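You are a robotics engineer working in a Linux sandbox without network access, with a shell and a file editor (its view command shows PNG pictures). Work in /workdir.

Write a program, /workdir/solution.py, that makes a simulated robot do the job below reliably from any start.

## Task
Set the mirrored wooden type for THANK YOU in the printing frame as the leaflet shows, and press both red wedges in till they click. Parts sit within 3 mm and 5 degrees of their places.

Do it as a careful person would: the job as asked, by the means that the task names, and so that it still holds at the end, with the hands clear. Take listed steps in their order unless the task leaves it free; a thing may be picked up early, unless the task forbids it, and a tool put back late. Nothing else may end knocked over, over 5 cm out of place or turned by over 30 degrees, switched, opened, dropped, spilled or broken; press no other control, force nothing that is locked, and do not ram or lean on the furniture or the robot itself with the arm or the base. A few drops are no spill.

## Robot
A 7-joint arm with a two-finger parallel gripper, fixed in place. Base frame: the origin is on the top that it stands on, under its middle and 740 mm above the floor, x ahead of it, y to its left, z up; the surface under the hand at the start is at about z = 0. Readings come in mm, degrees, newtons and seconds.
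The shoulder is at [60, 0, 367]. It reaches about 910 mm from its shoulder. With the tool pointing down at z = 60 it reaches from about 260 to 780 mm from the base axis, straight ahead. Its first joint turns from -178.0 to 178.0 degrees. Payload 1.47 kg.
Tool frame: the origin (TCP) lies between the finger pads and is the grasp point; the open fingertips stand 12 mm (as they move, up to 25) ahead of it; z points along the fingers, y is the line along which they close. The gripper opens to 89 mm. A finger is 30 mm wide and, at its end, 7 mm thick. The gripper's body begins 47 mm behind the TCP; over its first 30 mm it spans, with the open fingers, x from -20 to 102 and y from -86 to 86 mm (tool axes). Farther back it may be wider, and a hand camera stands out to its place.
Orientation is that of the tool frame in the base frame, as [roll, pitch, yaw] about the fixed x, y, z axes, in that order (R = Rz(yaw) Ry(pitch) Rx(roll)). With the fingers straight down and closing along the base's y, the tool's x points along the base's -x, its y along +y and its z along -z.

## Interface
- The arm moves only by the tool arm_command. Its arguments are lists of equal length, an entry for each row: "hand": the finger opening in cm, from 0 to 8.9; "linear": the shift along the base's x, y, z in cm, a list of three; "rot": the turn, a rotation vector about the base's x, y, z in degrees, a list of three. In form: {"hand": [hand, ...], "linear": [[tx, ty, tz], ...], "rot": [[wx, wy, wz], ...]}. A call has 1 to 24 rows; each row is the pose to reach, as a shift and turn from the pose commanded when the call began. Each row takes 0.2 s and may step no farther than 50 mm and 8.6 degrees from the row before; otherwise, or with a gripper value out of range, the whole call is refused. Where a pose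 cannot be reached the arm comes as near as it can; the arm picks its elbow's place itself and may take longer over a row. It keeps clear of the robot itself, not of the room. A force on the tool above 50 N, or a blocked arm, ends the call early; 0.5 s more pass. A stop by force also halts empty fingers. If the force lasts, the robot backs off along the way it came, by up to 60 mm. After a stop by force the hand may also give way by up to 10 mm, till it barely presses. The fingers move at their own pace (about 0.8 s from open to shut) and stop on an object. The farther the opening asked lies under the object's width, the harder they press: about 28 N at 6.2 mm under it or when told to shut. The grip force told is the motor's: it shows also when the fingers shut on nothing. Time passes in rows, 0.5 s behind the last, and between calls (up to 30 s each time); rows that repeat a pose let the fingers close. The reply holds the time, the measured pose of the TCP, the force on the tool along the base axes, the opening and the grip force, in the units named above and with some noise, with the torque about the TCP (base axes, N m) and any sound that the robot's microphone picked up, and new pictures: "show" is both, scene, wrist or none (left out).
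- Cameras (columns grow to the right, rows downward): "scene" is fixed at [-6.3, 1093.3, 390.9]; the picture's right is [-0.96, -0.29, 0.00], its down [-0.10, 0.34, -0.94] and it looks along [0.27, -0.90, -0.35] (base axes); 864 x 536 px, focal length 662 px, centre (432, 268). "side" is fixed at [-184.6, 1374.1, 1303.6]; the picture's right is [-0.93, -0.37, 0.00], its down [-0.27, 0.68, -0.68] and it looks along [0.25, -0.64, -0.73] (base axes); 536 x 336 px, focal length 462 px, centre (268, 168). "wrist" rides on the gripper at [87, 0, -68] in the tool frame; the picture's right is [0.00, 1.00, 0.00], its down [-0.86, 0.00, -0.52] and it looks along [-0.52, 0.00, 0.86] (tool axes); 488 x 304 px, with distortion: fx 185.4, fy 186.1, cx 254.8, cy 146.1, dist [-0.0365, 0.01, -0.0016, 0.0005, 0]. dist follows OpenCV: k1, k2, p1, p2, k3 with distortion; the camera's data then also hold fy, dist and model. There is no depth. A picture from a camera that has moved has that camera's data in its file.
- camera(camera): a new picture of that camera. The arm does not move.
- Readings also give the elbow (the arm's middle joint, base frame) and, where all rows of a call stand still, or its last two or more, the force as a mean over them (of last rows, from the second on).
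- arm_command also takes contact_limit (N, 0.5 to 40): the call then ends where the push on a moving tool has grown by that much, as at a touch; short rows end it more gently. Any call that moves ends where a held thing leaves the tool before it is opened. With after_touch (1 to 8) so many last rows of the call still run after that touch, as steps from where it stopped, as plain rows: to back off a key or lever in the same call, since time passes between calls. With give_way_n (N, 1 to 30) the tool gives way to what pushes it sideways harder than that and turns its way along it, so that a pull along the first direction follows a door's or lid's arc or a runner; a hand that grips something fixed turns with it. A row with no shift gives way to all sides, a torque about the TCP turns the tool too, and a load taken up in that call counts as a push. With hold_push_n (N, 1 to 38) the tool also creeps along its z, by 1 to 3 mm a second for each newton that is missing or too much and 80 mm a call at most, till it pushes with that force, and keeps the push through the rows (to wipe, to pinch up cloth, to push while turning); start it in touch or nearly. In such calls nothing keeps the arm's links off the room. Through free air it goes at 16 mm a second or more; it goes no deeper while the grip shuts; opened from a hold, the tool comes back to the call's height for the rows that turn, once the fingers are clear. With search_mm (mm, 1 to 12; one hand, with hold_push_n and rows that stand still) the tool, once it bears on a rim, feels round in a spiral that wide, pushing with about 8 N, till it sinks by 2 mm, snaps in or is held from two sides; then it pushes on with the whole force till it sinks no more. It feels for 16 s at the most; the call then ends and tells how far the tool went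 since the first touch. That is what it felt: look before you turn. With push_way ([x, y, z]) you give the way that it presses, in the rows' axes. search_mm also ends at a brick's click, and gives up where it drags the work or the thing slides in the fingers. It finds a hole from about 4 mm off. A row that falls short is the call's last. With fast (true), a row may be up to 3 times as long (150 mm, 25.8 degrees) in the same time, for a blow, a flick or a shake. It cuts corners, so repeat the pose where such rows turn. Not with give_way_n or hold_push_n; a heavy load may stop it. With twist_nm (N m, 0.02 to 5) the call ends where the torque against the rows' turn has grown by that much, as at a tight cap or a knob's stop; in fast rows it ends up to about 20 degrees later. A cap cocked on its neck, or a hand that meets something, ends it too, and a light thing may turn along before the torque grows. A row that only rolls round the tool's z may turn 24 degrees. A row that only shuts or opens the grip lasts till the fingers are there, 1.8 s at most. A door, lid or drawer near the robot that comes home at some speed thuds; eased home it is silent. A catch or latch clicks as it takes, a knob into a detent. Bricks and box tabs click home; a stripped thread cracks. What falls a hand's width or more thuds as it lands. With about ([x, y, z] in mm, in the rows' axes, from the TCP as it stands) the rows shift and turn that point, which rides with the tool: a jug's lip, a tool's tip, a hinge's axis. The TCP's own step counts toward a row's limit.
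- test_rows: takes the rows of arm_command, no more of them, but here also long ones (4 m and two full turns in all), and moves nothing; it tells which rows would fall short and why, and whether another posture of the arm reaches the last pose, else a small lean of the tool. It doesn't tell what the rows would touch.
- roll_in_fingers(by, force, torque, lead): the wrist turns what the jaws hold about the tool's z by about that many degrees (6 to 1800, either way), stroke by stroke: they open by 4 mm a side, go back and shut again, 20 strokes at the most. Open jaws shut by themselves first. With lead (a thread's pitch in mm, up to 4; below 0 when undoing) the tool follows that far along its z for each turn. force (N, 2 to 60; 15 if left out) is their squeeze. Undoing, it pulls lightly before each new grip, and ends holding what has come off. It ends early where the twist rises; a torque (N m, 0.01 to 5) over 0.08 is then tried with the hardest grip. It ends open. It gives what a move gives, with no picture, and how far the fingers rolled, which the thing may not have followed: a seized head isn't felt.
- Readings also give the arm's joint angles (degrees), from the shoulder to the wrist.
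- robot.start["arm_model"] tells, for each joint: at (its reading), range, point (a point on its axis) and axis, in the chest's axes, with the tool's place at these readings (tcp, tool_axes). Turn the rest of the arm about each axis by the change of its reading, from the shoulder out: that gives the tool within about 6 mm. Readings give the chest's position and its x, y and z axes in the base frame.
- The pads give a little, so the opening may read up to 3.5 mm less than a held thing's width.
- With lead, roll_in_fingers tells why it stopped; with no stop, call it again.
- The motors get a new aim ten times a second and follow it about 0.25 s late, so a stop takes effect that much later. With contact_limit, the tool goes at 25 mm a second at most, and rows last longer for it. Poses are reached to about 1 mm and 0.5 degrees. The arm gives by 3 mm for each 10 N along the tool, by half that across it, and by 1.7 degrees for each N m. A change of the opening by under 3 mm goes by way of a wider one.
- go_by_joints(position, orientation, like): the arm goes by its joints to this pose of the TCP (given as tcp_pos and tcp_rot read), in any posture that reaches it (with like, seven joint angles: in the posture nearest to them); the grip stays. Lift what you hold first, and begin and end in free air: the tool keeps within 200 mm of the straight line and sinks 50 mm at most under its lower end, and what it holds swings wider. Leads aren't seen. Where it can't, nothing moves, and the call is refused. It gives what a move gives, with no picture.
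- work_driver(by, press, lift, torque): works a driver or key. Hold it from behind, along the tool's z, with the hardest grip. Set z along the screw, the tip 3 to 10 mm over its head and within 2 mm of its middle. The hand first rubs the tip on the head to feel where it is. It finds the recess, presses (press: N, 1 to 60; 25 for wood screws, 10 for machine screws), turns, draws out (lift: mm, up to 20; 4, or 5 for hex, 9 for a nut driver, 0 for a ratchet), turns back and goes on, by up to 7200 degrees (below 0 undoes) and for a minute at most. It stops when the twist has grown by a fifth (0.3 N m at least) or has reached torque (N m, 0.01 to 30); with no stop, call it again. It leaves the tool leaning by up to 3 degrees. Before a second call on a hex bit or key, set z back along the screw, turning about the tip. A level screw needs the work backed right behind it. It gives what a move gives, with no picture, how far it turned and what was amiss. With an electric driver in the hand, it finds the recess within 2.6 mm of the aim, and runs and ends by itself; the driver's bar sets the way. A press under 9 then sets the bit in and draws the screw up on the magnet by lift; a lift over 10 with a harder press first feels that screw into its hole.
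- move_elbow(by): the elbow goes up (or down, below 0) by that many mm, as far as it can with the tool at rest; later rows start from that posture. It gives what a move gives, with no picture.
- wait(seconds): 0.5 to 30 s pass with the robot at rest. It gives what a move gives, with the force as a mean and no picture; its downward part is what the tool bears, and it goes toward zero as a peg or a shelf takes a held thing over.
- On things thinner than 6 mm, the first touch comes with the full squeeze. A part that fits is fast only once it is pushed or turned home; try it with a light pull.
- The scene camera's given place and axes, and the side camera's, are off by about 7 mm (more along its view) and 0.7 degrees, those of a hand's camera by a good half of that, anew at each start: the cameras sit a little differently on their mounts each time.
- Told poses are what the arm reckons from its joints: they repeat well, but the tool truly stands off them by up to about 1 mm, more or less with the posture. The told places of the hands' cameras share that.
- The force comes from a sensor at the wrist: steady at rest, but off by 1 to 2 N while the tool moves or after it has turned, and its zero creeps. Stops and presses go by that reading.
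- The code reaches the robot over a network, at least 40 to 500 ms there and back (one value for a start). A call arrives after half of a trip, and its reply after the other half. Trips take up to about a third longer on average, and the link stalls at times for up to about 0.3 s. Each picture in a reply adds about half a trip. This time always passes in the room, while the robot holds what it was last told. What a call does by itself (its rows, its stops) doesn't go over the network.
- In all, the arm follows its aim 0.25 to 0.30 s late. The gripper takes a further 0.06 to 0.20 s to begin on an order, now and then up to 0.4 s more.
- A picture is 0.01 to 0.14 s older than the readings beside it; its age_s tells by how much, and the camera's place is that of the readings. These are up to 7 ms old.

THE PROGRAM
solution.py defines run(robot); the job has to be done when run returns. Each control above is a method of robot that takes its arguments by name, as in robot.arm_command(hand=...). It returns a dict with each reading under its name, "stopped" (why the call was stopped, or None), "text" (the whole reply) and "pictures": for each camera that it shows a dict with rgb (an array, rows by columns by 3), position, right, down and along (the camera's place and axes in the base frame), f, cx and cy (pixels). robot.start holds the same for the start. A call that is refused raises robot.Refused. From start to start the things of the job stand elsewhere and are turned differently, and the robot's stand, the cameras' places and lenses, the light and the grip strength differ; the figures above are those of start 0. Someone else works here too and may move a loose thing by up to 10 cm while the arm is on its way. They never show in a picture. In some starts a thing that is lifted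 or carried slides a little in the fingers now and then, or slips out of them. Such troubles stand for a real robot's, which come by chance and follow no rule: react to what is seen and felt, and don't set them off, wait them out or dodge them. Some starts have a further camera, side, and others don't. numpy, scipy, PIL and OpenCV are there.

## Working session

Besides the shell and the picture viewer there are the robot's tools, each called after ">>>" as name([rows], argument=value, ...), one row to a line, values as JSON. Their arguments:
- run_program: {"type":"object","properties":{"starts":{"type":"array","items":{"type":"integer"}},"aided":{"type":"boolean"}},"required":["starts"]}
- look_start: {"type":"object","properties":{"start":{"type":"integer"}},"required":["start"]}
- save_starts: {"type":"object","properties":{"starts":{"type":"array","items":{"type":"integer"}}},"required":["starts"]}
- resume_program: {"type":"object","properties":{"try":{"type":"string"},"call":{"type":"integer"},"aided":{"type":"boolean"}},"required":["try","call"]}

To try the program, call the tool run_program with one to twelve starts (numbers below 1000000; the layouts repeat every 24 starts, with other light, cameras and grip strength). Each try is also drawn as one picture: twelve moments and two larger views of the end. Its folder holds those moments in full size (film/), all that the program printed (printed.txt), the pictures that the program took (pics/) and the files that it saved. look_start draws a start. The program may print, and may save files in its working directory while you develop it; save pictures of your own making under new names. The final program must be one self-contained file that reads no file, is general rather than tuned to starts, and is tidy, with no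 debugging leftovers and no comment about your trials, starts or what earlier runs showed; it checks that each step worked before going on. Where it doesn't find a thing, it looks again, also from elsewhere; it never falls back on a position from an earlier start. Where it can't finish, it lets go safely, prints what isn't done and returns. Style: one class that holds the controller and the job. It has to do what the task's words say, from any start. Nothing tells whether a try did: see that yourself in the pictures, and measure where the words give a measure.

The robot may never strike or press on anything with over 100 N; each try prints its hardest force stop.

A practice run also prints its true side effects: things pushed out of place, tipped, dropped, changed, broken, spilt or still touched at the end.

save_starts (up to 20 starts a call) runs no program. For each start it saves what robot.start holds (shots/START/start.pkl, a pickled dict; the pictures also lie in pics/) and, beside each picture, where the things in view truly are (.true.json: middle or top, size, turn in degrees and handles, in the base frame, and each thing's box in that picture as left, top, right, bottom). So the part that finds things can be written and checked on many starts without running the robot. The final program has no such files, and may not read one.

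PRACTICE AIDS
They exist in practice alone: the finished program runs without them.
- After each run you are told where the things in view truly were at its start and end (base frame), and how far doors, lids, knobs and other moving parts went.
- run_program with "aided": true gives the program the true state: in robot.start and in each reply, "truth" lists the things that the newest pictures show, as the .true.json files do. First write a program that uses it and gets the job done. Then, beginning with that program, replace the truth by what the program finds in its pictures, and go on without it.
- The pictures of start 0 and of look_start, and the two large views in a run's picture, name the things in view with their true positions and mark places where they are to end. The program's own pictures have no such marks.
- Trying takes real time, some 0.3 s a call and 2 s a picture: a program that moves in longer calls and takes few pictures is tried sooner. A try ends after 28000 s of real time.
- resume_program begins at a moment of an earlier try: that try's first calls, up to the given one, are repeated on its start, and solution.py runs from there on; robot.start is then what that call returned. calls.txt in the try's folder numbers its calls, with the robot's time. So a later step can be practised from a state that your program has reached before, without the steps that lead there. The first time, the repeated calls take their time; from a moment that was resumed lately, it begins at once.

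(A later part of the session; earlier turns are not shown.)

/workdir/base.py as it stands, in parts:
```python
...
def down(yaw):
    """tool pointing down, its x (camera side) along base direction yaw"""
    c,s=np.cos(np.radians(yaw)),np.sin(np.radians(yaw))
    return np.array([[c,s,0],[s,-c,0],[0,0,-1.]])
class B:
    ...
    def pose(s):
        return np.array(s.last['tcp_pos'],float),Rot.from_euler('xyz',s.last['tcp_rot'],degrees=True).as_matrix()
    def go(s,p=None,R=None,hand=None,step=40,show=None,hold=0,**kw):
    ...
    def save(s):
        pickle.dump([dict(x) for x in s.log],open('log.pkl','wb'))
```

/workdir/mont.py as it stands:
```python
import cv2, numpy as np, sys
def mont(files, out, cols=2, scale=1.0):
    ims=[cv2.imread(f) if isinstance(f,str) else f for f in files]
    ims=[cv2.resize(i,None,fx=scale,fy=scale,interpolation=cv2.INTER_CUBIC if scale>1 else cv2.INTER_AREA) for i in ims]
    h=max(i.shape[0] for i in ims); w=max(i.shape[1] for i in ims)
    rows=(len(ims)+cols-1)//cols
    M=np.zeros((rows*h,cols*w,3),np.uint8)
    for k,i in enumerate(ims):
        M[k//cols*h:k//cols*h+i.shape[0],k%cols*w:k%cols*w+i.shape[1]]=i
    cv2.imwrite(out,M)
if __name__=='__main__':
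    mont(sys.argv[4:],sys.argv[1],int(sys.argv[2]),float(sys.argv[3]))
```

View /workdir/v/a.png

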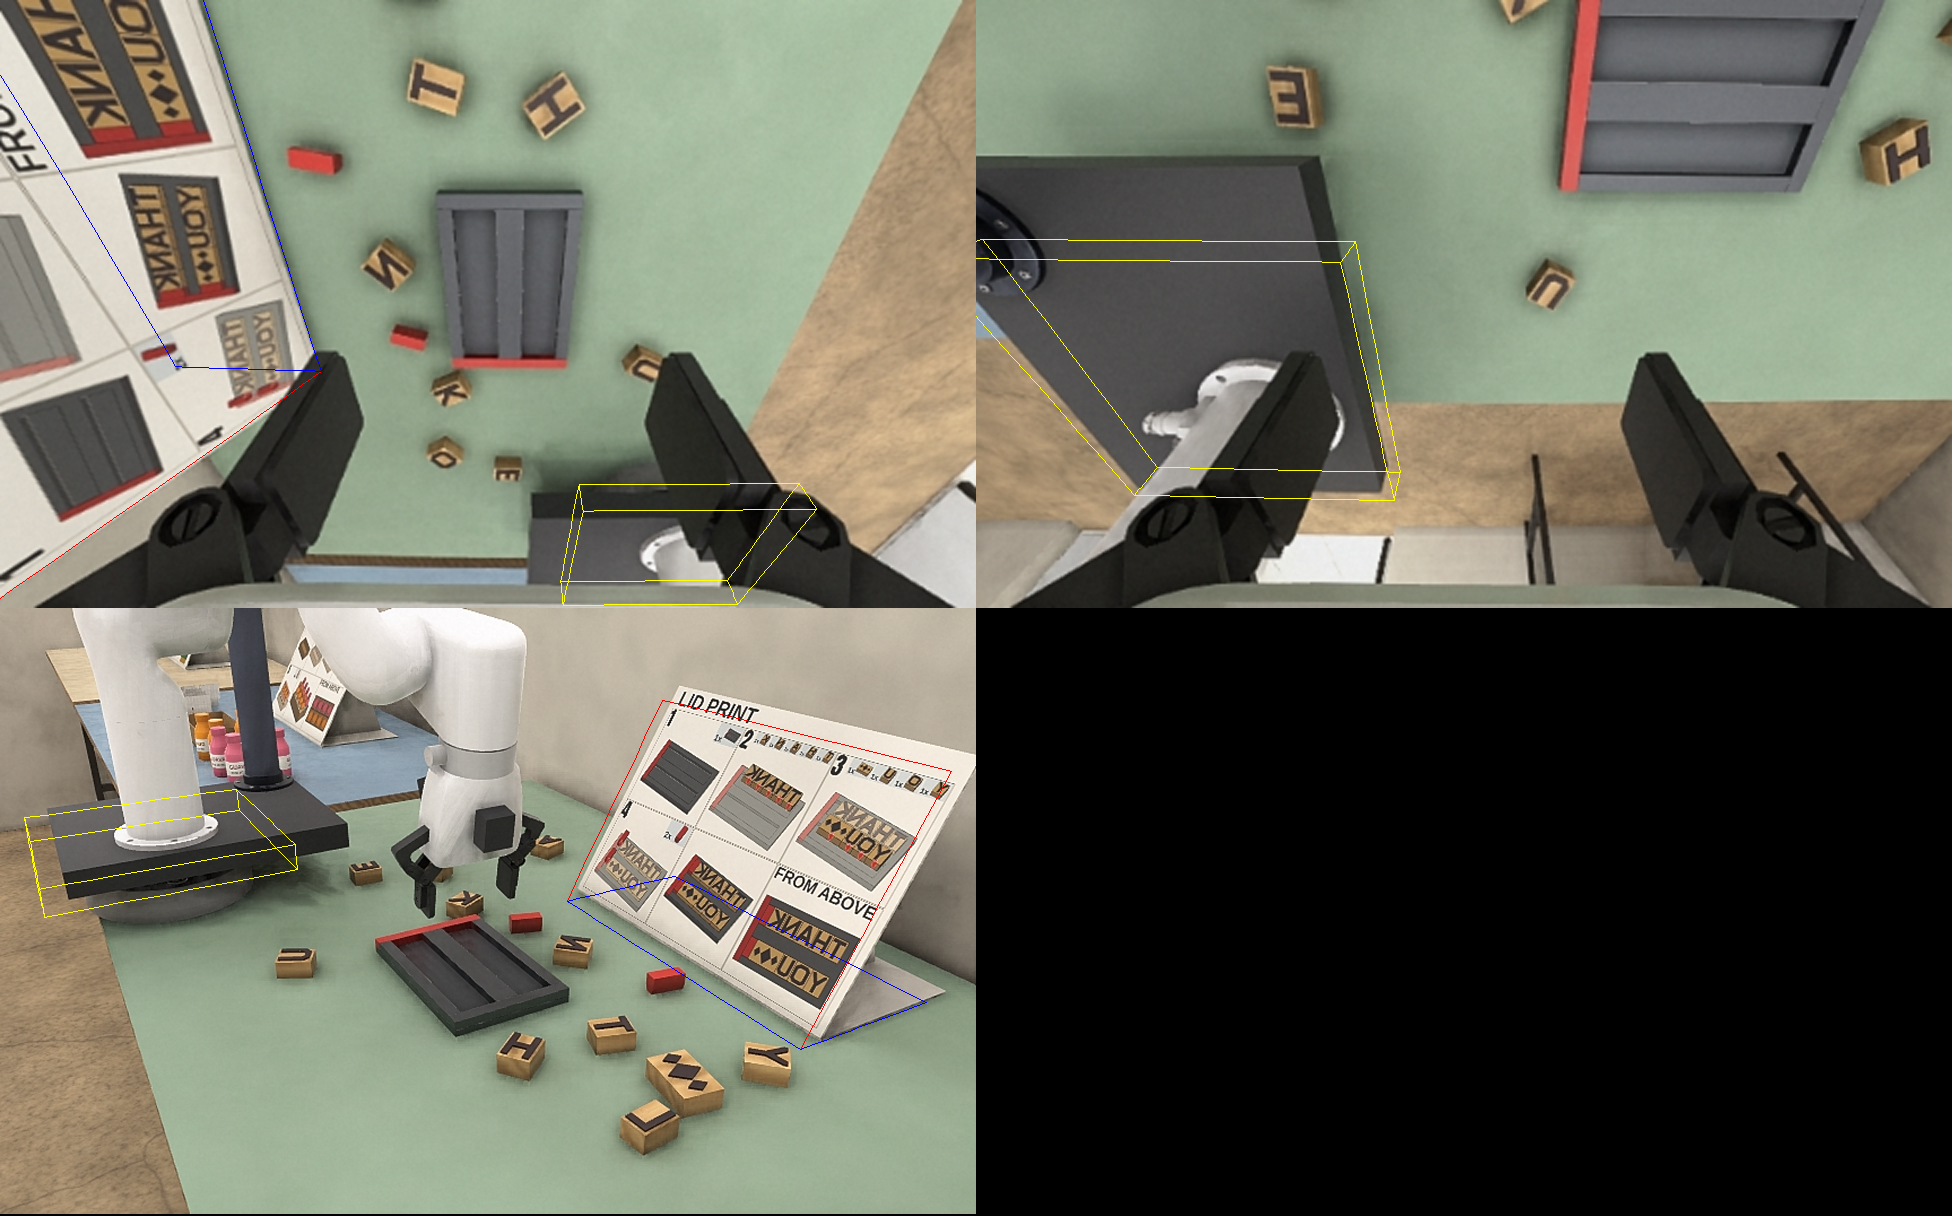

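View /workdir/v/b.png

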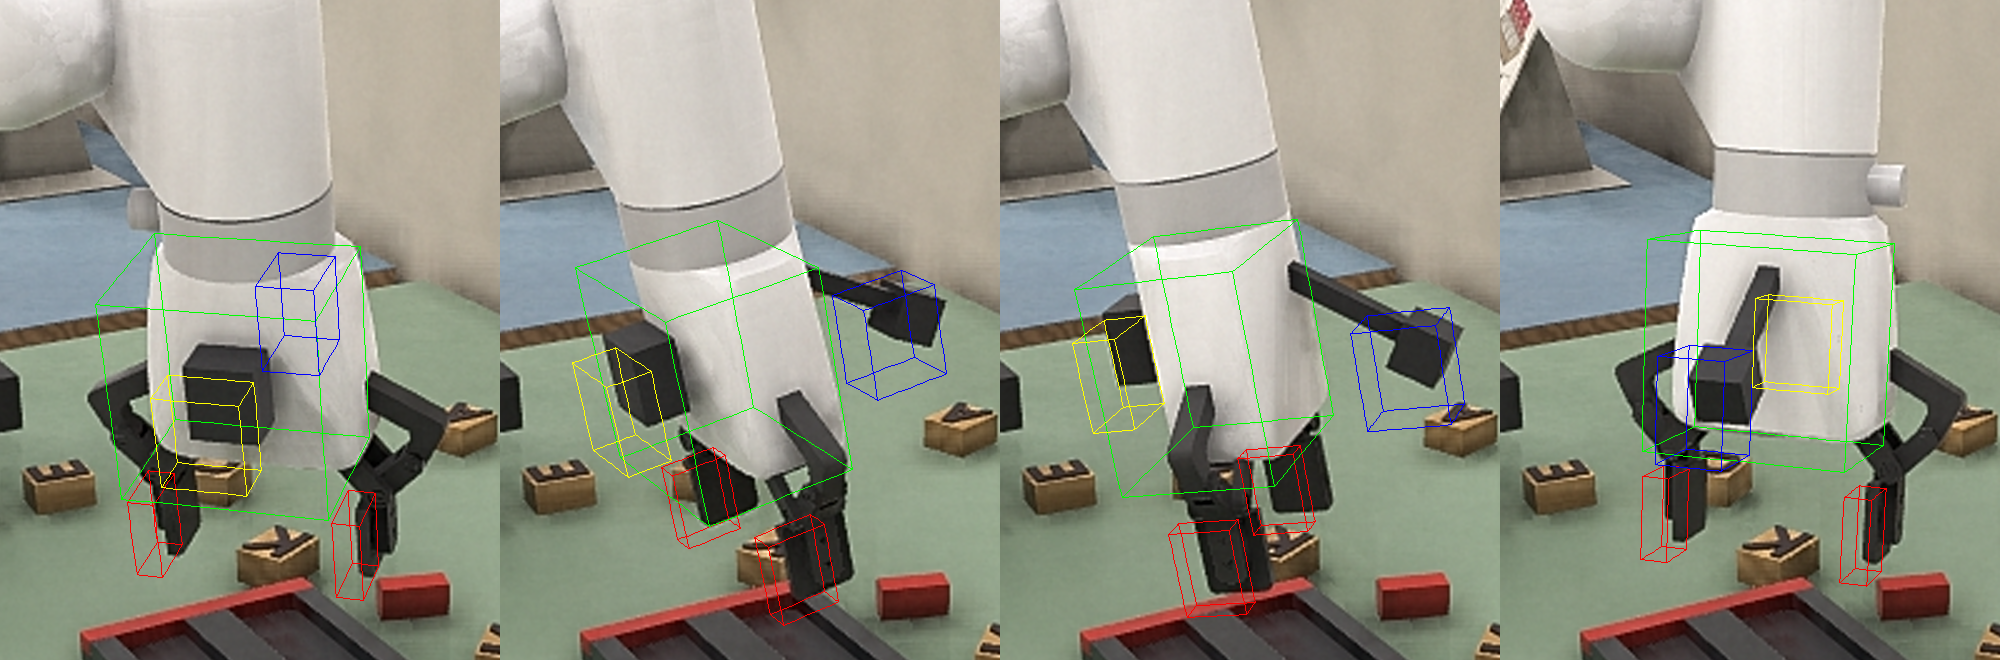

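```bash
cd /workdir
cat > ex.py <<'E'
def run(robot):
    b=B(robot)
    T={t['name']:t for t in robot.start['truth']}
    def tr(ps):
        p0,R0=b.pose(); lin=[];rot=[]
        for p,R in ps:
            lin.append(((np.array(p)-p0)/10).tolist()); rot.append(Rot.from_matrix(R@R0.T).as_rotvec(degrees=True).tolist())
        r=robot.test_rows(hand=[5.5]*len(lin),linear=lin,rot=rot); print('TEST',ps[-1][0],r)
    Ry=lambda a:Rot.from_euler('y',a,degrees=True).as_matrix()
    b.go([350,100,120],down(90)); b.go([330,-45,120],down(0))
    for a in (0,20,35,50):
        tr([([169,-45,35],down(0)@Ry(-a))])
    tr([([330,-45,120],down(-170))])
    tr([([850,-45,35],down(0)@Ry(30))])
    print(robot.move_elbow(by=50)['text'])
    b.last=robot.go_by_joints(position=[300,200,120],orientation=[180,0,60],like=[40,0,0,150,0,20,-20]); print(b.last['text'])
    def settle(p,R):
        for i in range(3):
            b.go(p,R,hold=1)
            if np.abs(b.pose()[0]-p).max()<.25: break
    # H block
    R=down(13); b.go([329,436,80],R,hand=5.6,show='wrist',hold=2)
    t=[t for t in b.last['truth'] if t['name']=='letter h block'][0]; R=down(t['yaw']+180); c=t['centre']
    b.go([c[0],c[1],80],R)
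    settle([c[0],c[1],35],R); b.go(show='wrist'); b.go(hand=3.3,hold=2,show='wrist')
    b.go([c[0],c[1],75]); 
    R=down(90); p=[195+33.5,330-90.5+16.5+4]
    b.go(p+[75],R); settle(p+[56],R); b.go(show='wrist')
    b.go(p+[42],step=3,contact_limit=5,show='wrist')
    b.go(b.pose()[0]+[0,0,.7],hold=1)
    b.go(b.pose()[0]+[0,-8,0],step=1,contact_limit=3,show='wrist')
    b.go(b.pose()[0]+[0,-4,0],step=1,contact_limit=8,show='wrist')
    print([t for t in b.last['truth'] if 'frame' in t['name'] or 'h block' in t['name']])
    b.go(hand=5.0,hold=2); b.go(b.pose()[0]+[0,0,40],show='wrist',hold=1)
    # wedge
    R=down(67); b.go([66,513,80],R,hand=5.6,show='wrist',hold=2)
    t=[t for t in b.last['truth'] if 'wedge' in t['name'] and t['centre'][1]>400][0]; R=down(t['yaw']%180); c=np.array(t['centre'])+R[:,0]*8
    b.go([c[0],c[1],80],R)
    settle([c[0],c[1],35],R); b.go(show='wrist'); b.go(hand=3.2,hold=2,show='wrist')
    b.go([c[0],c[1],75]); 
    R=down(90); p=[195+33.5,330+90.5-8.3+8]
    b.go(p+[75],R); settle(p+[56],R); b.go(show='wrist')
    print(b.go(p+[40],step=1,contact_limit=5,show='wrist')['text'])
    print([t for t in b.last['truth'] if 'frame' in t['name'] or 'wedge' in t['name']])
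    b.go(hand=5.0,hold=2); b.go(b.pose()[0]+[0,0,20],show='wrist',hold=1)
    print([t for t in b.last['truth'] if 'frame' in t['name'] or 'wedge' in t['name']])
    b.go(hand=0,hold=3)
    print(b.go(p+[45],step=1,contact_limit=3)['text'])
    for i in range(12):
        L=b.go(b.pose()[0]+[0,0,-.1],hold=1) if 0 else robot.arm_command(hand=[0]*3,linear=[[0,0,-.1]]*3,rot=[[0,0,0]]*3)
        b.last=L; print(L['tcp_pos'],L['force'],[x for x in L['text'].split('\n') if 'sound' in x or 'click' in x],list(L.keys())[-4:])
        if abs(L['force'][2])>30: break
    b.go(p+[80],show='wrist')
    b.save()
E
cat base.py ex.py > solution.py
```

```text
(no output)
```

>>> run_program(starts=[0], aided=true)

```text
start 0: the program ran to its end; ended at 101 s after 60 calls; force stops 0; side effects: none; picture: runs/006_start0/film.png
truly, at the start (base frame, mm): letter t block middle [270.0, 619.0, 12.0], turned 126.0 degrees; letter h block middle [329.0, 436.0, 12.0], turned -167.0 degrees; letter a block middle [348.0, 523.0, 12.0], turned -141.0 degrees; letter n block middle [272.0, 150.0, 12.0], turned 24.0 degrees; letter k block middle [45.0, 602.0, 12.0], turned -108.0 degrees; letter y block middle [169.0, -45.0, 12.0], turned -3.0 degrees; letter o block middle [240.0, 535.0, 12.0], turned 65.0 degrees; letter u block middle [351.0, 606.0, 12.0], turned -13.0 degrees; diamond block middle [398.0, 67.0, 12.0], turned -111.0 degrees; locking wedge middle [294.0, 76.0, 11.0], turned -39.0 degrees; locking wedge middle [66.0, 513.0, 11.0], turned -113.0 degrees; printing frame middle [195.0, 330.0, 9.0], turned -90.0 degrees; letter e block middle [198.0, 645.0, 12.0], turned -94.0 degrees; letter l block middle [200.0, 15.0, 12.0], turned -84.0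 degrees
truly, at the end (base frame, mm): letter t block middle [270.0, 619.0, 12.0], turned 126.0 degrees; letter h block middle [229.0, 256.0, 20.0], turned -90.0 degrees; letter a block middle [348.0, 523.0, 12.0], turned -141.0 degrees; letter n block middle [272.0, 150.0, 12.0], turned 24.0 degrees; letter k block middle [45.0, 602.0, 12.0], turned -108.0 degrees; letter y block middle [169.0, -45.0, 12.0], turned -3.0 degrees; letter o block middle [240.0, 535.0, 12.0], turned 65.0 degrees; letter u block middle [351.0, 606.0, 12.0], turned -13.0 degrees; diamond block middle [398.0, 67.0, 12.0], turned -111.0 degrees; locking wedge middle [294.0, 76.0, 11.0], turned -39.0 degrees; locking wedge middle [229.0, 413.0, 19.0], turned -90.0 degrees; printing frame middle [195.0, 330.0, 9.0], turned -90.0 degrees; letter e block middle [198.0, 645.0, 12.0], turned -94.0 degrees; printing leaflet middle [537.0, 363.0, 133.0], turned -95.0 degrees; letter l block middle [200.0, 15.0, 12.0], turned -84.0 degrees
9.0, 412.0, 19.0], 'size': [16.0, 39.0, 21.0], 'yaw': -90.0, 'tilt': 0, 'foot_top_z': [8.0, 29.0]}, {'name': 'printing frame', 'centre': [195.0, 330.0, 9.0], 'size': [209.0, 136.0, 18.0], 'yaw': -90.0, 'tilt': 0, 'foot_top_z': [0.0, 18.0]}]
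38 t 77.2 [228.8, 420.4, 65.2] [-180.0, -0.1, 90.2] F [-0.1, -0.1, 0.4] w 0.0 22.6 None [47.2, 29.1, 18.5, 130.7, -23.1, 23.1, -5.3]
39 t 81.0 [229.0, 420.6, 53.6] [-180.0, -0.1, 90.2] F [-0.2, -0.3, 0.3] w 0.0 22.4 stopped in row 15: the force on the tool changed by as much as was asked; the commanded pose now lies on the row's line, as far along as the tool got [48.1, 31.0, 17.3, 130.2, -24.3, 21.7, -4.4]
t: 81.0
tcp_pos: [229.0, 420.6, 53.6]
tcp_rot: [-180.0, -0.1, 90.2]
force: [-0.2, -0.3, 0.3]
torque: [0.0, -0.02, 0.0]
gripper_width: 0.0
finger_force: 22.4
joint angles: [48.1, 31.0, 17.3, 130.2, -24.3, 21.7, -4.4]
elbow: [178.1, 155.0, 591.8]
joints allow a turn about the tool's z of: [240.0, -200.0]
chest position: [0.1, 0.1, 367.0]
chest axes: [[1.0, 0.0, 0.0], [0.0, 1.0, 0.0], [0.0, 0.0, 1.0]]
stopped in row 15: the force on the tool changed by as much as was asked; the commanded pose now lies on the row's line, as far along as the tool got
[229.0, 420.6, 53.5] [-0.7, -1.1, 2.6] [] ['chest position', 'chest axes', 'truth', 'pictures']
[229.0, 420.6, 53.5] [-0.9, -2.2, 5.6] [] ['chest position', 'chest axes', 'truth', 'pictures']
[228.9, 420.6, 53.5] [-1.6, -2.9, 7.7] [] ['chest position', 'chest axes', 'truth', 'pictures']
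[228.8, 420.7, 53.5] [-2.0, -4.2, 10.2] [] ['chest position', 'chest axes', 'truth', 'pictures']
[228.8, 420.9, 53.5] [-2.2, -4.6, 12.6] [] ['chest position', 'chest axes', 'truth', 'pictures']
[228.6, 421.0, 53.5] [-2.5, -6.0, 15.3] [] ['chest position', 'chest axes', 'truth', 'pictures']
[228.6, 421.0, 53.5] [-3.1, -5.2, 16.8] [] ['chest position', 'chest axes', 'truth', 'pictures']
[228.6, 421.0, 53.4] [-3.4, -6.2, 19.0] [] ['chest position', 'chest axes', 'truth', 'pictures']
[228.5, 420.9, 53.4] [-3.7, -7.0, 21.5] [] ['chest position', 'chest axes', 'truth', 'pictures']
[228.6, 420.9, 53.4] [-4.1, -8.0, 24.4] [] ['chest position', 'chest axes', 'truth', 'pictures']
[228.6, 421.1, 53.4] [-4.3, -8.9, 26.7] [] ['chest position', 'chest axes', 'truth', 'pictures']
[228.7, 421.2, 53.4] [-4.6, -9.8, 29.2] [] ['chest position', 'chest axes', 'truth', 'pictures']
40 t 100.7 [228.3, 419.0, 67.7] [-180.0, -0.1, 90.2] F [-0.1, -0.1, -0.3] w 0.0 23.2 None [46.8, 28.6, 18.9, 131.1, -22.9, 23.3, -5.4]
```

```bash
cd /workdir; head -n 95 runs/006_start0/printed.txt | grep -vE "^(chest|force|torque|gripper|finger|tcp_rot|t:)" | sed 's/the force on the tool changed.*got//' | cut -c1-420 | head -70; python3 - <<'E'
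import glob,cv2
from mont import mont
f=sorted(glob.glob('runs/006_start0/pics/*wrist.png'))[1:]
mont([cv2.imread(x)[70:290,140:370] for x in f],'v/a.png',5,1.7)
E
```

```text
1 t 3.8 [349.5, 101.2, 119.8] [-179.9, 0.2, 90.3] F [0.8, -1.6, 2.3] w 88.8 0.1 None [34.9, -2.3, -16.1, 162.2, -2.5, 20.2, -69.1]
2 t 6.9 [329.6, -45.3, 120.3] [179.9, -0.4, -0.4] F [0.7, -2.0, 2.7] w 88.8 0.1 None [8.3, -8.6, -20.5, 168.9, -9.2, 19.0, -2.9]
TEST [169, -45, 35] {'stopped': None, 'text': "would fall short: row 1 (row 1: the arm would meet the robot's body; short by 26.0 mm and 0.0 degrees; no clear posture reaches the last pose from here; it does with the tool turned by [0.0, 15.0, 0.0] degrees about the base axes)", 'would fall short': "row 1 (row 1: the arm would meet the robot's body; short by 26.0 mm and 0.0 degrees; no clear posture reaches the last 
TEST [169, -45, 35] {'stopped': None, 'text': 'every row is in reach', 'every row is in reach': '', 'truth': [{'name': 'letter t block', 'centre': [270.0, 619.0, 12.0], 'size': [30.0, 40.0, 23.0], 'yaw': 126.0, 'tilt': 0, 'foot_top_z': [0.0, 23.0]}, {'name': 'letter h block', 'centre': [329.0, 436.0, 12.0], 'size': [33.0, 40.0, 23.0], 'yaw': -167.0, 'tilt': 0, 'foot_top_z': [0.0, 23.0]}, {'name': 'letter a block', 'c
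TEST [169, -45, 35] {'stopped': None, 'text': 'every row is in reach', 'every row is in reach': '', 'truth': [{'name': 'letter t block', 'centre': [270.0, 619.0, 12.0], 'size': [30.0, 40.0, 23.0], 'yaw': 126.0, 'tilt': 0, 'foot_top_z': [0.0, 23.0]}, {'name': 'letter h block', 'centre': [329.0, 436.0, 12.0], 'size': [33.0, 40.0, 23.0], 'yaw': -167.0, 'tilt': 0, 'foot_top_z': [0.0, 23.0]}, {'name': 'letter a block', 'c
TEST [169, -45, 35] {'stopped': None, 'text': 'every row is in reach', 'every row is in reach': '', 'truth': [{'name': 'letter t block', 'centre': [270.0, 619.0, 12.0], 'size': [30.0, 40.0, 23.0], 'yaw': 126.0, 'tilt': 0, 'foot_top_z': [0.0, 23.0]}, {'name': 'letter h block', 'centre': [329.0, 436.0, 12.0], 'size': [33.0, 40.0, 23.0], 'yaw': -167.0, 'tilt': 0, 'foot_top_z': [0.0, 23.0]}, {'name': 'letter a block', 'c
TEST [330, -45, 120] {'stopped': None, 'text': 'every row is in reach', 'every row is in reach': '', 'truth': [{'name': 'letter t block', 'centre': [270.0, 619.0, 12.0], 'size': [30.0, 40.0, 23.0], 'yaw': 126.0, 'tilt': 0, 'foot_top_z': [0.0, 23.0]}, {'name': 'letter h block', 'centre': [329.0, 436.0, 12.0], 'size': [33.0, 40.0, 23.0], 'yaw': -167.0, 'tilt': 0, 'foot_top_z': [0.0, 23.0]}, {'name': 'letter a block', '
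TEST [850, -45, 35] {'stopped': None, 'text': 'every row is in reach', 'every row is in reach': '', 'truth': [{'name': 'letter t block', 'centre': [270.0, 619.0, 12.0], 'size': [30.0, 40.0, 23.0], 'yaw': 126.0, 'tilt': 0, 'foot_top_z': [0.0, 23.0]}, {'name': 'letter h block', 'centre': [329.0, 436.0, 12.0], 'size': [33.0, 40.0, 23.0], 'yaw': -167.0, 'tilt': 0, 'foot_top_z': [0.0, 23.0]}, {'name': 'letter a block', 'c
tcp_pos: [330.1, -45.3, 120.3]
joint angles: [8.2, -8.6, -20.4, 168.9, -9.5, 19.0, -2.7]
elbow: [68.1, -17.1, 663.9]
out of reach, approached as far as the arm can: row 1
tcp_pos: [301.4, 199.1, 120.2]
joint angles: [37.2, -1.5, 2.4, 161.2, 0.4, 20.1, -20.7]
elbow: [94.0, 29.0, 661.1]
3 t 16.6 [328.2, 436.5, 80.4] [179.9, 0.4, 13.2] F [1.4, -1.7, 3.1] w 56.0 0.2 None [59.2, 32.2, -0.8, 118.1, 1.3, 30.0, 44.2]
4 t 17.9 [328.1, 436.2, 79.1] [179.9, -0.1, 12.7] F [1.2, -2.5, 3.0] w 56.0 0.1 None [59.7, 32.3, -1.2, 118.4, 1.1, 29.3, 45.0]
5 t 19.5 [329.1, 436.5, 35.5] [-179.9, -0.2, 13.3] F [1.4, -1.9, 3.4] w 56.0 0.0 None [59.3, 38.8, -0.8, 116.9, 1.0, 24.1, 44.4]
6 t 20.8 [329.5, 435.5, 35.6] [-180.0, 0.3, 12.8] F [1.0, -1.8, 3.1] w 56.0 0.0 None [58.8, 38.8, -0.6, 116.8, 1.4, 24.6, 44.3]
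7 t 22.1 [329.4, 436.4, 34.5] [-179.9, -0.2, 13.3] F [1.3, -1.7, 2.9] w 56.0 0.1 None [59.3, 38.9, -0.8, 116.9, 1.0, 23.9, 44.4]
8 t 23.2 [329.4, 436.5, 34.5] [-179.9, -0.2, 13.3] F [1.3, -1.8, 3.2] w 56.0 0.0 None [59.3, 38.9, -0.8, 116.9, 1.0, 23.9, 44.4]
9 t 25.9 [329.4, 436.5, 34.6] [-179.9, -0.2, 13.3] F [1.2, -2.0, 3.6] w 40.0 27.3 None [59.3, 38.9, -0.9, 116.9, 1.0, 23.9, 44.4]
10 t 27.4 [328.1, 434.6, 74.6] [180.0, -0.2, 13.3] F [0.9, -2.2, 2.7] w 40.0 27.0 None [59.4, 32.7, -1.0, 118.8, 0.8, 28.3, 44.6]
11 t 30.3 [228.5, 261.1, 75.5] [-179.9, 0.1, 89.6] F [0.8, -2.0, 2.3] w 40.0 27.4 None [38.1, 10.3, 15.3, 160.3, -14.9, 10.3, -21.8]
12 t 31.6 [228.8, 259.7, 55.4] [-179.8, 0.0, 90.2] F [0.8, -1.2, 2.0] w 40.0 27.3 None [42.7, 15.5, 8.9, 159.1, -21.5, 6.1, -17.5]
13 t 33.0 [229.1, 259.9, 56.5] [179.7, -0.1, 90.2] F [0.9, -1.5, 2.0] w 40.0 26.8 None [44.0, 15.1, 7.7, 159.4, -22.3, 5.7, -16.6]
14 t 34.3 [228.2, 259.9, 55.4] [-179.8, 0.0, 89.7] F [0.3, -1.5, 2.6] w 40.0 27.2 None [42.9, 15.4, 8.8, 159.2, -21.4, 6.0, -17.0]
15 t 35.4 [228.2, 259.8, 55.4] [-179.8, 0.0, 89.7] F [0.4, -1.4, 2.6] w 40.0 27.6 None [42.9, 15.4, 8.7, 159.3, -21.4, 6.0, -16.9]
16 t 37.5 [228.2, 260.2, 42.8] [-179.8, 0.0, 89.7] F [0.7, -0.2, -0.5] w 40.0 27.2 None [46.6, 18.8, 4.7, 158.3, -23.7, 3.4, -15.0]
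17 t 39.0 [228.2, 260.1, 42.8] [-179.8, 0.0, 89.7] F [0.9, 0.0, -0.6] w 40.0 27.1 None [46.5, 18.8, 4.7, 158.3, -23.7, 3.4, -15.0]
18 t 41.3 [228.2, 256.6, 42.9] [-179.8, -0.1, 89.7] F [-1.6, 0.8, 0.6] w 40.0 26.9 stopped in row 7:  [46.2, 18.5, 4.5, 158.9, -24.0, 3.0, -15.3]
19 t 43.2 [228.2, 256.1, 43.2] [-179.8, -0.7, 90.0] F [-1.5, 7.7, -2.2] w 40.0 27.2 None [45.8, 18.5, 4.5, 159.3, -24.3, 2.0, -15.8]
[{'name': 'letter h block', 'centre': [229.0, 256.0, 20.0], 'size': [33.0, 40.0, 23.0], 'yaw': -90.0, 'tilt': 0, 'foot_top_z': [8.0, 32.0]}, {'name': 'printing frame', 'centre': [195.0, 330.0, 9.0], 'size': [209.0, 136.0, 18.0], 'yaw': -90.0, 'tilt': 0, 'foot_top_z': [0.0, 18.0]}]
20 t 45.7 [228.2, 256.2, 43.2] [-179.8, -0.7, 90.1] F [-0.3, 0.2, 0.1] w 50.0 0.0 None [45.8, 18.5, 4.5, 159.3, -24.3, 2.0, -15.8]
21 t 47.0 [228.3, 252.4, 82.7] [179.9, -0.2, 90.1] F [0.4, -0.2, -0.4] w 50.0 0.1 None [33.3, 7.5, 19.5, 162.3, -13.2, 10.8, -24.4]
22 t 50.2 [66.0, 513.1, 80.6] [-179.6, 0.1, 66.5] F [0.8, -0.4, 0.0] w 56.0 0.1 None [72.7, 33.6, 16.3, 117.7, -16.8, 30.8, 34.4]
23 t 51.5 [69.6, 521.0, 80.3] [179.7, 0.2, 67.0] F [0.1, -0.5, 0.2] w 56.0 0.0 None [73.1, 34.7, 15.8, 115.5, -17.4, 32.3, 34.1]
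24 t 53.0 [68.7, 520.1, 34.3] [-179.9, -0.1, 67.1] F [0.4, -0.3, 0.6] w 56.0 0.0 None [74.8, 41.0, 13.4, 114.5, -19.8, 26.5, 35.7]
25 t 54.4 [68.6, 520.0, 34.5] [-179.9, -0.2, 67.1] F [0.2, -0.3, 0.4] w 56.0 0.1 None [74.8, 41.0, 13.4, 114.5, -19.8, 26.5, 35.7]
26 t 55.7 [69.4, 520.4, 35.6] [179.8, 0.2, 67.1] F [0.4, -0.4, 0.0] w 56.0 0.1 None [74.8, 41.1, 13.5, 114.0, -19.7, 27.4, 35.6]
27 t 56.9 [69.5, 520.4, 35.6] [179.8, 0.2, 67.1] F [0.3, -0.3, 0.1] w 56.0 0.0 None [74.8, 41.0, 13.5, 114.0, -19.7, 27.4, 35.6]
28 t 59.0 [69.6, 520.4, 35.6] [179.8, 0.2, 67.1] F [0.1, -0.2, 0.2] w 38.8 27.3 None [74.7, 41.0, 13.5, 114.0, -19.6, 27.4, 35.5]
29 t 60.3 [69.1, 519.8, 74.6] [179.8, 0.2, 67.1] F [0.0, -0.2, 0.0] w 38.8 6.5 None [73.1, 35.4, 15.8, 115.6, -17.8, 31.5, 34.3]
30 t 62.3 [228.0, 420.9, 75.3] [-179.8, -0.1, 89.9] F [-1.0, -0.5, 0.0] w 38.8 27.0 None [46.4, 27.4, 19.7, 131.1, -21.6, 24.3, -6.1]
31 t 63.6 [228.9, 419.9, 56.2] [179.9, 0.3, 90.2] F [0.3, -0.1, -0.6] w 38.8 28.1 None [48.2, 30.5, 17.3, 130.2, -24.0, 22.4, -4.5]
32 t 64.9 [228.7, 420.7, 56.4] [-179.9, -0.2, 89.7] F [0.2, 0.0, -0.5] w 38.8 27.4 None [48.0, 30.5, 17.4, 130.4, -23.8, 21.8, -4.3]
33 t 66.2 [227.9, 419.8, 55.3] [179.9, 0.3, 90.2] F [0.6, 0.1, -0.4] w 38.8 27.1 None [48.4, 30.6, 17.2, 130.3, -24.1, 22.2, -4.3]
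34 t 67.3 [227.9, 419.7, 55.3] [179.9, 0.3, 90.2] F [0.4, 0.1, -0.3] w 38.8 27.0 None [48.4, 30.6, 17.2, 130.3, -24.1, 22.2, -4.3]
35 t 71.2 [228.2, 420.9, 45.6] [179.9, 0.4, 90.2] F [-0.5, 0.5, 0.6] w 38.8 27.4 stopped in row 14:  [49.3, 32.4, 16.2, 129.4, -25.0, 21.4, -3.6]
tcp_pos: [228.2, 420.9, 45.6]
joint angles: [49.3, 32.4, 16.2, 129.4, -25.0, 21.4, -3.6]
elbow: [179.1, 161.2, 587.2]
joints allow a turn about the tool's z of: [240.0, -200.0]
heard: snap
stopped in row 14: 
[{'name': 'locking wedge', 'centre': [294.0, 76.0, 11.0], 'size': [16.0, 39.0, 21.0], 'yaw': -39.0, 'tilt': 0, 'foot_top_z': [0.0, 21.0]}, {'name': 'locking wedge', 'centre': [229.0, 412.0, 19.0], 'size': [16.0, 39.0, 21.0], 'yaw': -90.0, 'tilt': 0, 'foot_top_z': [8.0, 29.0]}, {'name': 'printing frame', 'centre': [195.0, 330.0, 9.0], 'size': [209.0, 136.0, 18.0], 'yaw': -90.0, 'tilt': 0, 'foot_top_z': [0.0, 18.0]}]
36 t 73.3 [228.5, 419.9, 45.3] [-179.9, -0.1, 90.2] F [-0.2, -0.1, 0.0] w 50.0 0.0 None [48.9, 32.2, 16.3, 130.0, -25.0, 20.6, -3.9]
37 t 74.7 [228.8, 420.3, 65.2] [-180.0, -0.1, 90.2] F [-0.1, -0.2, 0.1] w 50.0 0.0 None [47.1, 29.1, 18.6, 130.7, -23.1, 23.1, -5.3]
[{'name': 'locking wedge', 'centre': [294.0, 76.0, 11.0], 'size': [16.0, 39.0, 21.0], 'yaw': -39.0, 'tilt': 0, 'foot_top_z': [0.0, 21.0]}, {'name': 'locking wedge', 'centre': [229.0, 412.0, 19.0], 'size': [16.0, 39.0, 21.0], 'yaw': -90.0, 'tilt': 0, 'foot_top_z': [8.0, 29.0]}, {'name': 'printing frame', 'centre': [195.0, 330.0, 9.0], 'size': [209.0, 136.0, 18.0], 'yaw': -90.0, 'tilt': 0, 'foot_top_z': [0.0, 18.0]}]
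38 t 77.2 [228.8, 420.4, 65.2] [-180.0, -0.1, 90.2] F [-0.1, -0.1, 0.4] w 0.0 22.6 None [47.2, 29.1, 18.5, 130.7, -23.1, 23.1, -5.3]
39 t 81.0 [229.0, 420.6, 53.6] [-180.0, -0.1, 90.2] F [-0.2, -0.3, 0.3] w 0.0 22.4 stopped in row 15:  [48.1, 31.0, 17.3, 130.2, -24.3, 21.7, -4.4]
tcp_pos: [229.0, 420.6, 53.6]
joint angles: [48.1, 31.0, 17.3, 130.2, -24.3, 21.7, -4.4]
elbow: [178.1, 155.0, 591.8]
joints allow a turn about the tool's z of: [240.0, -200.0]
```

View /workdir/v/a.png

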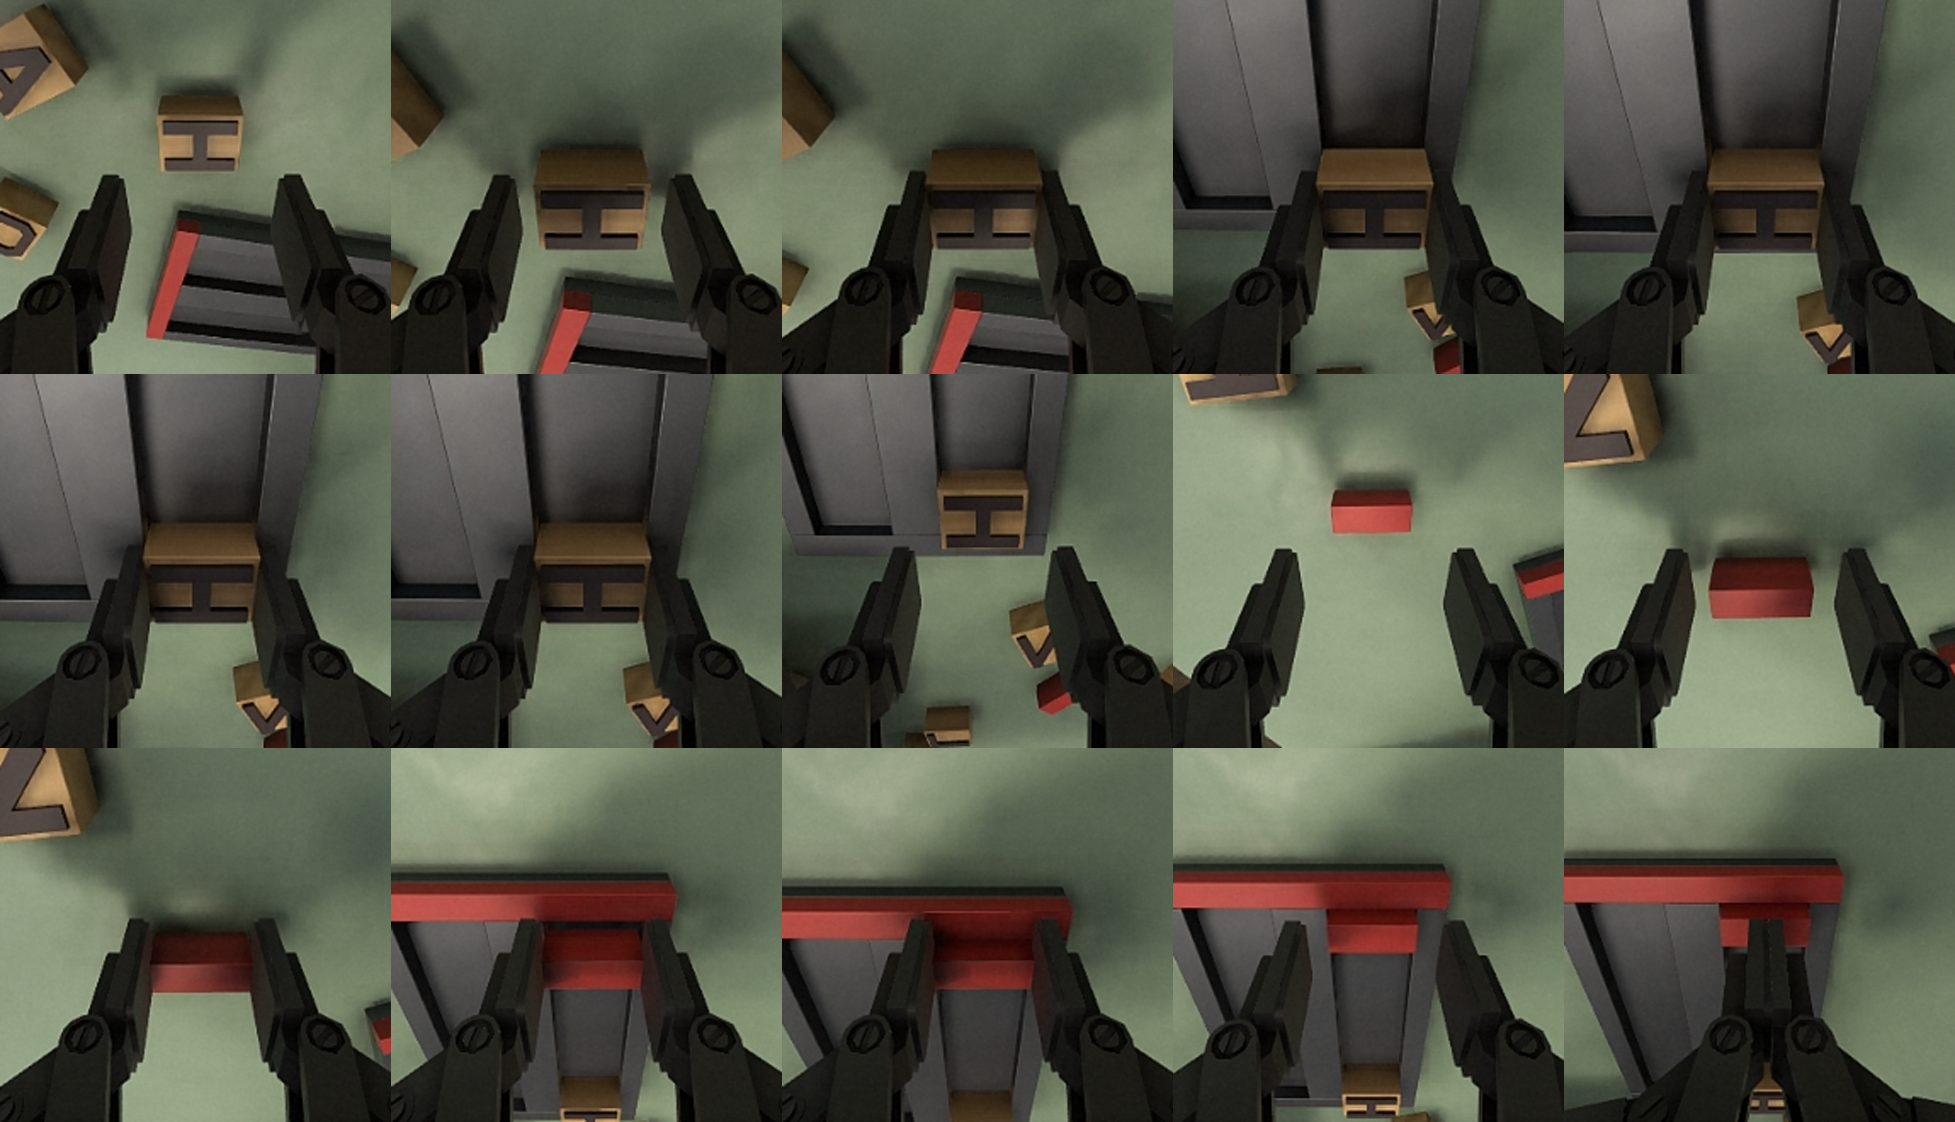

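```bash
cd /workdir
cat > ex.py <<'E'
def run(robot):
    b=B(robot)
    R=down(13); b.go([329,436,80],R,hand=5.6,show='wrist',hold=2)
    t=[t for t in b.last['truth'] if t['name']=='letter h block'][0]; R=down(t['yaw']+180); c=t['centre']
    b.go([c[0],c[1],80],R)
    b.go([c[0],c[1],36],R); b.go(hand=0,hold=2)
    b.go([c[0],c[1],75]); 
    R=down(90)
    b.go([228.5,340,75],R)
    for dx in (0,.7,1.2,1.7,2.2,3,-.7,-1.2,-1.7,-2.2,-3):
        b.go([228.5+dx,340,58],R); b.go([228.5+dx,340,56],R); p=b.pose()[0]
        L=b.go(p+[0,0,-9],step=1,contact_limit=6)
        print('## dx',dx,p,'->',L['tcp_pos'],L['force'],L['torque'],bool(L['stopped']))
        b.go(b.pose()[0]+[0,0,6])
    b.go([228.5,340,75],R)
    for k in range(3):
      for d in (1,1,1,1,1,-1,-1,-1,-1,-1):
        L=robot.arm_command(hand=[0],linear=[[d*.03,0,0]],rot=[[0,0,0]]); print('## step',d,L['tcp_pos'],L['tcp_rot'])
      break
    b.save()
E
cat base.py ex.py > solution.py; python3 - <<'E'
import glob,cv2
from mont import mont
f=sorted(glob.glob('runs/004_start0/pics/*wrist.png'))[1:]
g=sorted(glob.glob('runs/006_start0/pics/*wrist.png'))[1:]
mont([cv2.imread(f[2])[105:185,220:300],cv2.imread(f[3])[110:190,220:300],cv2.imread(f[4])[105:185,220:300],cv2.imread(g[1])[145:225,220:300],cv2.imread(f[4])[160:240,90:170],cv2.imread(f[4])[155:235,280:360]],'v/a.png',6,4)
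E
```

```text
(no output)
```

>>> run_program(starts=[0], aided=true)

```text
start 0: the program ran to its end; ended at 91 s after 61 calls; force stops 0; side effects: type h is still touched; picture: runs/007_start0/film.png
truly, at the start (base frame, mm): letter t block middle [270.0, 619.0, 12.0], turned 126.0 degrees; letter h block middle [329.0, 436.0, 12.0], turned -167.0 degrees; letter a block middle [348.0, 523.0, 12.0], turned -141.0 degrees; letter n block middle [272.0, 150.0, 12.0], turned 24.0 degrees; letter k block middle [45.0, 602.0, 12.0], turned -108.0 degrees; letter y block middle [169.0, -45.0, 12.0], turned -3.0 degrees; letter o block middle [240.0, 535.0, 12.0], turned 65.0 degrees; letter u block middle [351.0, 606.0, 12.0], turned -13.0 degrees; diamond block middle [398.0, 67.0, 12.0], turned -111.0 degrees; locking wedge middle [294.0, 76.0, 11.0], turned -39.0 degrees; locking wedge middle [66.0, 513.0, 11.0], turned -113.0 degrees; printing frame middle [195.0, 330.0, 9.0], turned -90.0 degrees; letter e block middle [198.0, 645.0, 12.0], turned -94.0 degrees; letter l block middle [200.0, 15.0, 12.0], turned -84.0 degrees
truly, at the end (base frame, mm): letter t block middle [270.0, 619.0, 12.0], turned 126.0 degrees; letter h block middle [229.0, 340.0, 50.0], turned -90.0 degrees; letter a block middle [348.0, 523.0, 12.0], turned -141.0 degrees; letter n block middle [272.0, 150.0, 12.0], turned 24.0 degrees; letter k block middle [45.0, 602.0, 12.0], turned -108.0 degrees; letter y block middle [169.0, -45.0, 12.0], turned -3.0 degrees; letter o block middle [240.0, 535.0, 12.0], turned 65.0 degrees; letter u block middle [351.0, 606.0, 12.0], turned -13.0 degrees; diamond block middle [398.0, 67.0, 12.0], turned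 -111.0 degrees; locking wedge middle [294.0, 76.0, 11.0], turned -39.0 degrees; locking wedge middle [66.0, 513.0, 11.0], turned -113.0 degrees; printing frame middle [195.0, 330.0, 9.0], turned -90.0 degrees; printing leaflet middle [537.0, 363.0, 133.0], turned -95.0 degrees; letter e block middle [198.0, 645.0, 12.0], turned -94.0 degrees; letter l block middle [200.0, 15.0, 12.0], turned -84.0 degrees
0] F [2.9, 0.3, 1.4] w 40.0 28.0 None [61.0, 23.0, 1.9, 146.2, -6.3, 10.9, -21.2]
## dx -1.7 [227.  339.8  56.4] -> [227.6, 340.0, 47.7] [2.9, 0.3, 1.4] [-0.07, -0.04, 0.05] False
42 t 67.5 [227.3, 339.7, 52.3] [179.5, 0.1, 90.0] F [2.7, 0.5, -0.6] w 40.0 27.1 None [60.8, 21.9, 2.0, 146.5, -6.3, 11.5, -21.2]
43 t 68.7 [224.9, 339.8, 58.9] [-179.8, -0.1, 90.0] F [-0.1, -0.5, 0.3] w 40.0 28.0 None [59.3, 20.5, 3.7, 147.0, -5.0, 12.5, -22.3]
44 t 69.8 [226.5, 340.7, 55.6] [179.9, 0.3, 90.0] F [0.1, 0.0, 0.0] w 40.0 27.7 None [60.0, 21.4, 2.9, 146.3, -5.7, 12.7, -21.7]
45 t 71.5 [226.8, 341.0, 53.8] [180.0, 0.3, 90.0] F [-0.3, 0.5, -0.3] w 40.0 27.9 stopped in row 4: the force on the tool changed by as much as was asked; the commanded pose now lies on the row's line, as far along as the tool got [60.0, 21.8, 2.9, 146.2, -5.7, 12.4, -21.7]
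## dx -2.2 [226.5 340.7  55.6] -> [226.8, 341.0, 53.8] [-0.3, 0.5, -0.3] [-0.05, -0.04, 0.0] True
46 t 72.7 [226.6, 340.6, 59.8] [180.0, 0.3, 90.0] F [0.2, 0.0, -0.7] w 40.0 28.1 None [59.8, 20.5, 3.2, 146.5, -5.5, 13.3, -21.8]
47 t 73.8 [226.1, 339.7, 58.5] [-179.9, -0.2, 90.0] F [-0.1, -0.5, -0.2] w 40.0 27.5 None [59.2, 20.7, 3.7, 146.9, -5.1, 12.4, -22.4]
48 t 74.9 [225.2, 340.7, 55.6] [-179.9, -0.2, 90.1] F [-0.1, -0.1, -0.3] w 40.0 28.1 None [59.5, 21.3, 3.5, 146.7, -5.3, 12.0, -22.1]
49 t 76.9 [225.5, 340.5, 54.0] [-179.9, -0.2, 90.0] F [0.0, -0.2, 0.6] w 40.0 28.2 stopped in row 5: the force on the tool changed by as much as was asked; the commanded pose now lies on the row's line, as far along as the tool got [59.4, 21.7, 3.5, 146.6, -5.4, 11.7, -22.1]
## dx -3 [225.2 340.7  55.6] -> [225.5, 340.5, 54.0] [0.0, -0.2, 0.6] [-0.01, 0.0, 0.0] True
50 t 78.1 [225.2, 340.2, 60.1] [179.9, 0.2, 90.0] F [0.1, 0.0, -0.5] w 40.0 28.2 None [60.0, 20.3, 3.2, 146.8, -5.8, 13.1, -21.4]
51 t 79.3 [228.4, 340.1, 74.6] [-180.0, -0.3, 90.0] F [0.0, -0.3, -0.4] w 40.0 27.6 None [58.2, 17.4, 4.5, 147.4, -4.6, 15.1, -23.0]
## step 1 [228.6, 340.3, 74.5] [-180.0, -0.3, 90.0]
## step 1 [228.6, 340.3, 74.6] [-180.0, -0.3, 90.0]
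## step 1 [229.5, 340.3, 74.6] [-180.0, -0.3, 90.0]
## step 1 [229.5, 340.3, 74.7] [-180.0, -0.3, 90.0]
## step 1 [229.5, 340.3, 74.7] [-180.0, -0.3, 90.0]
## step -1 [229.5, 340.3, 74.7] [-180.0, -0.3, 90.0]
## step -1 [229.5, 340.3, 74.7] [-180.0, -0.3, 90.0]
## step -1 [229.5, 340.3, 74.7] [-180.0, -0.3, 90.0]
## step -1 [228.5, 340.2, 74.5] [-180.0, -0.3, 90.0]
## step -1 [228.5, 340.2, 74.5] [-180.0, -0.3, 90.0]
```

```bash
cd /workdir; grep "##" runs/007_start0/printed.txt
```

```text
## dx 0 [227.3 339.5  55.9] -> [227.7, 339.7, 47.1] [0.2, -0.1, 0.4] [0.02, 0.03, 0.01] False
## dx 0.7 [229.  339.4  55.7] -> [228.3, 340.7, 46.5] [0.3, 0.1, 0.0] [-0.01, 0.04, 0.01] False
## dx 1.2 [229.3 339.9  55.6] -> [229.0, 339.9, 46.3] [-2.7, 1.3, -1.3] [-0.08, 0.07, 0.04] False
## dx 1.7 [230.  340.3  56.2] -> [230.4, 340.4, 54.5] [-0.1, -0.6, 0.9] [0.03, -0.03, -0.01] True
## dx 2.2 [230.8 340.6  55.6] -> [231.0, 340.9, 54.0] [0.2, -0.1, 0.9] [-0.03, -0.04, 0.01] True
## dx 3 [231.8 340.   55.9] -> [230.8, 340.0, 54.0] [-0.1, -0.4, 0.7] [0.01, -0.02, 0.0] True
## dx -0.7 [227.4 339.9  55.8] -> [228.0, 339.5, 47.5] [2.6, -0.1, 0.4] [-0.01, -0.08, 0.04] False
## dx -1.2 [227.7 341.   55.9] -> [228.0, 340.8, 47.8] [2.8, 0.4, 0.8] [-0.07, -0.04, 0.04] False
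## dx -1.7 [227.  339.8  56.4] -> [227.6, 340.0, 47.7] [2.9, 0.3, 1.4] [-0.07, -0.04, 0.05] False
## dx -2.2 [226.5 340.7  55.6] -> [226.8, 341.0, 53.8] [-0.3, 0.5, -0.3] [-0.05, -0.04, 0.0] True
## dx -3 [225.2 340.7  55.6] -> [225.5, 340.5, 54.0] [0.0, -0.2, 0.6] [-0.01, 0.0, 0.0] True
## step 1 [228.6, 340.3, 74.5] [-180.0, -0.3, 90.0]
## step 1 [228.6, 340.3, 74.6] [-180.0, -0.3, 90.0]
## step 1 [229.5, 340.3, 74.6] [-180.0, -0.3, 90.0]
## step 1 [229.5, 340.3, 74.7] [-180.0, -0.3, 90.0]
## step 1 [229.5, 340.3, 74.7] [-180.0, -0.3, 90.0]
## step -1 [229.5, 340.3, 74.7] [-180.0, -0.3, 90.0]
## step -1 [229.5, 340.3, 74.7] [-180.0, -0.3, 90.0]
## step -1 [229.5, 340.3, 74.7] [-180.0, -0.3, 90.0]
## step -1 [228.5, 340.2, 74.5] [-180.0, -0.3, 90.0]
## step -1 [228.5, 340.2, 74.5] [-180.0, -0.3, 90.0]
```

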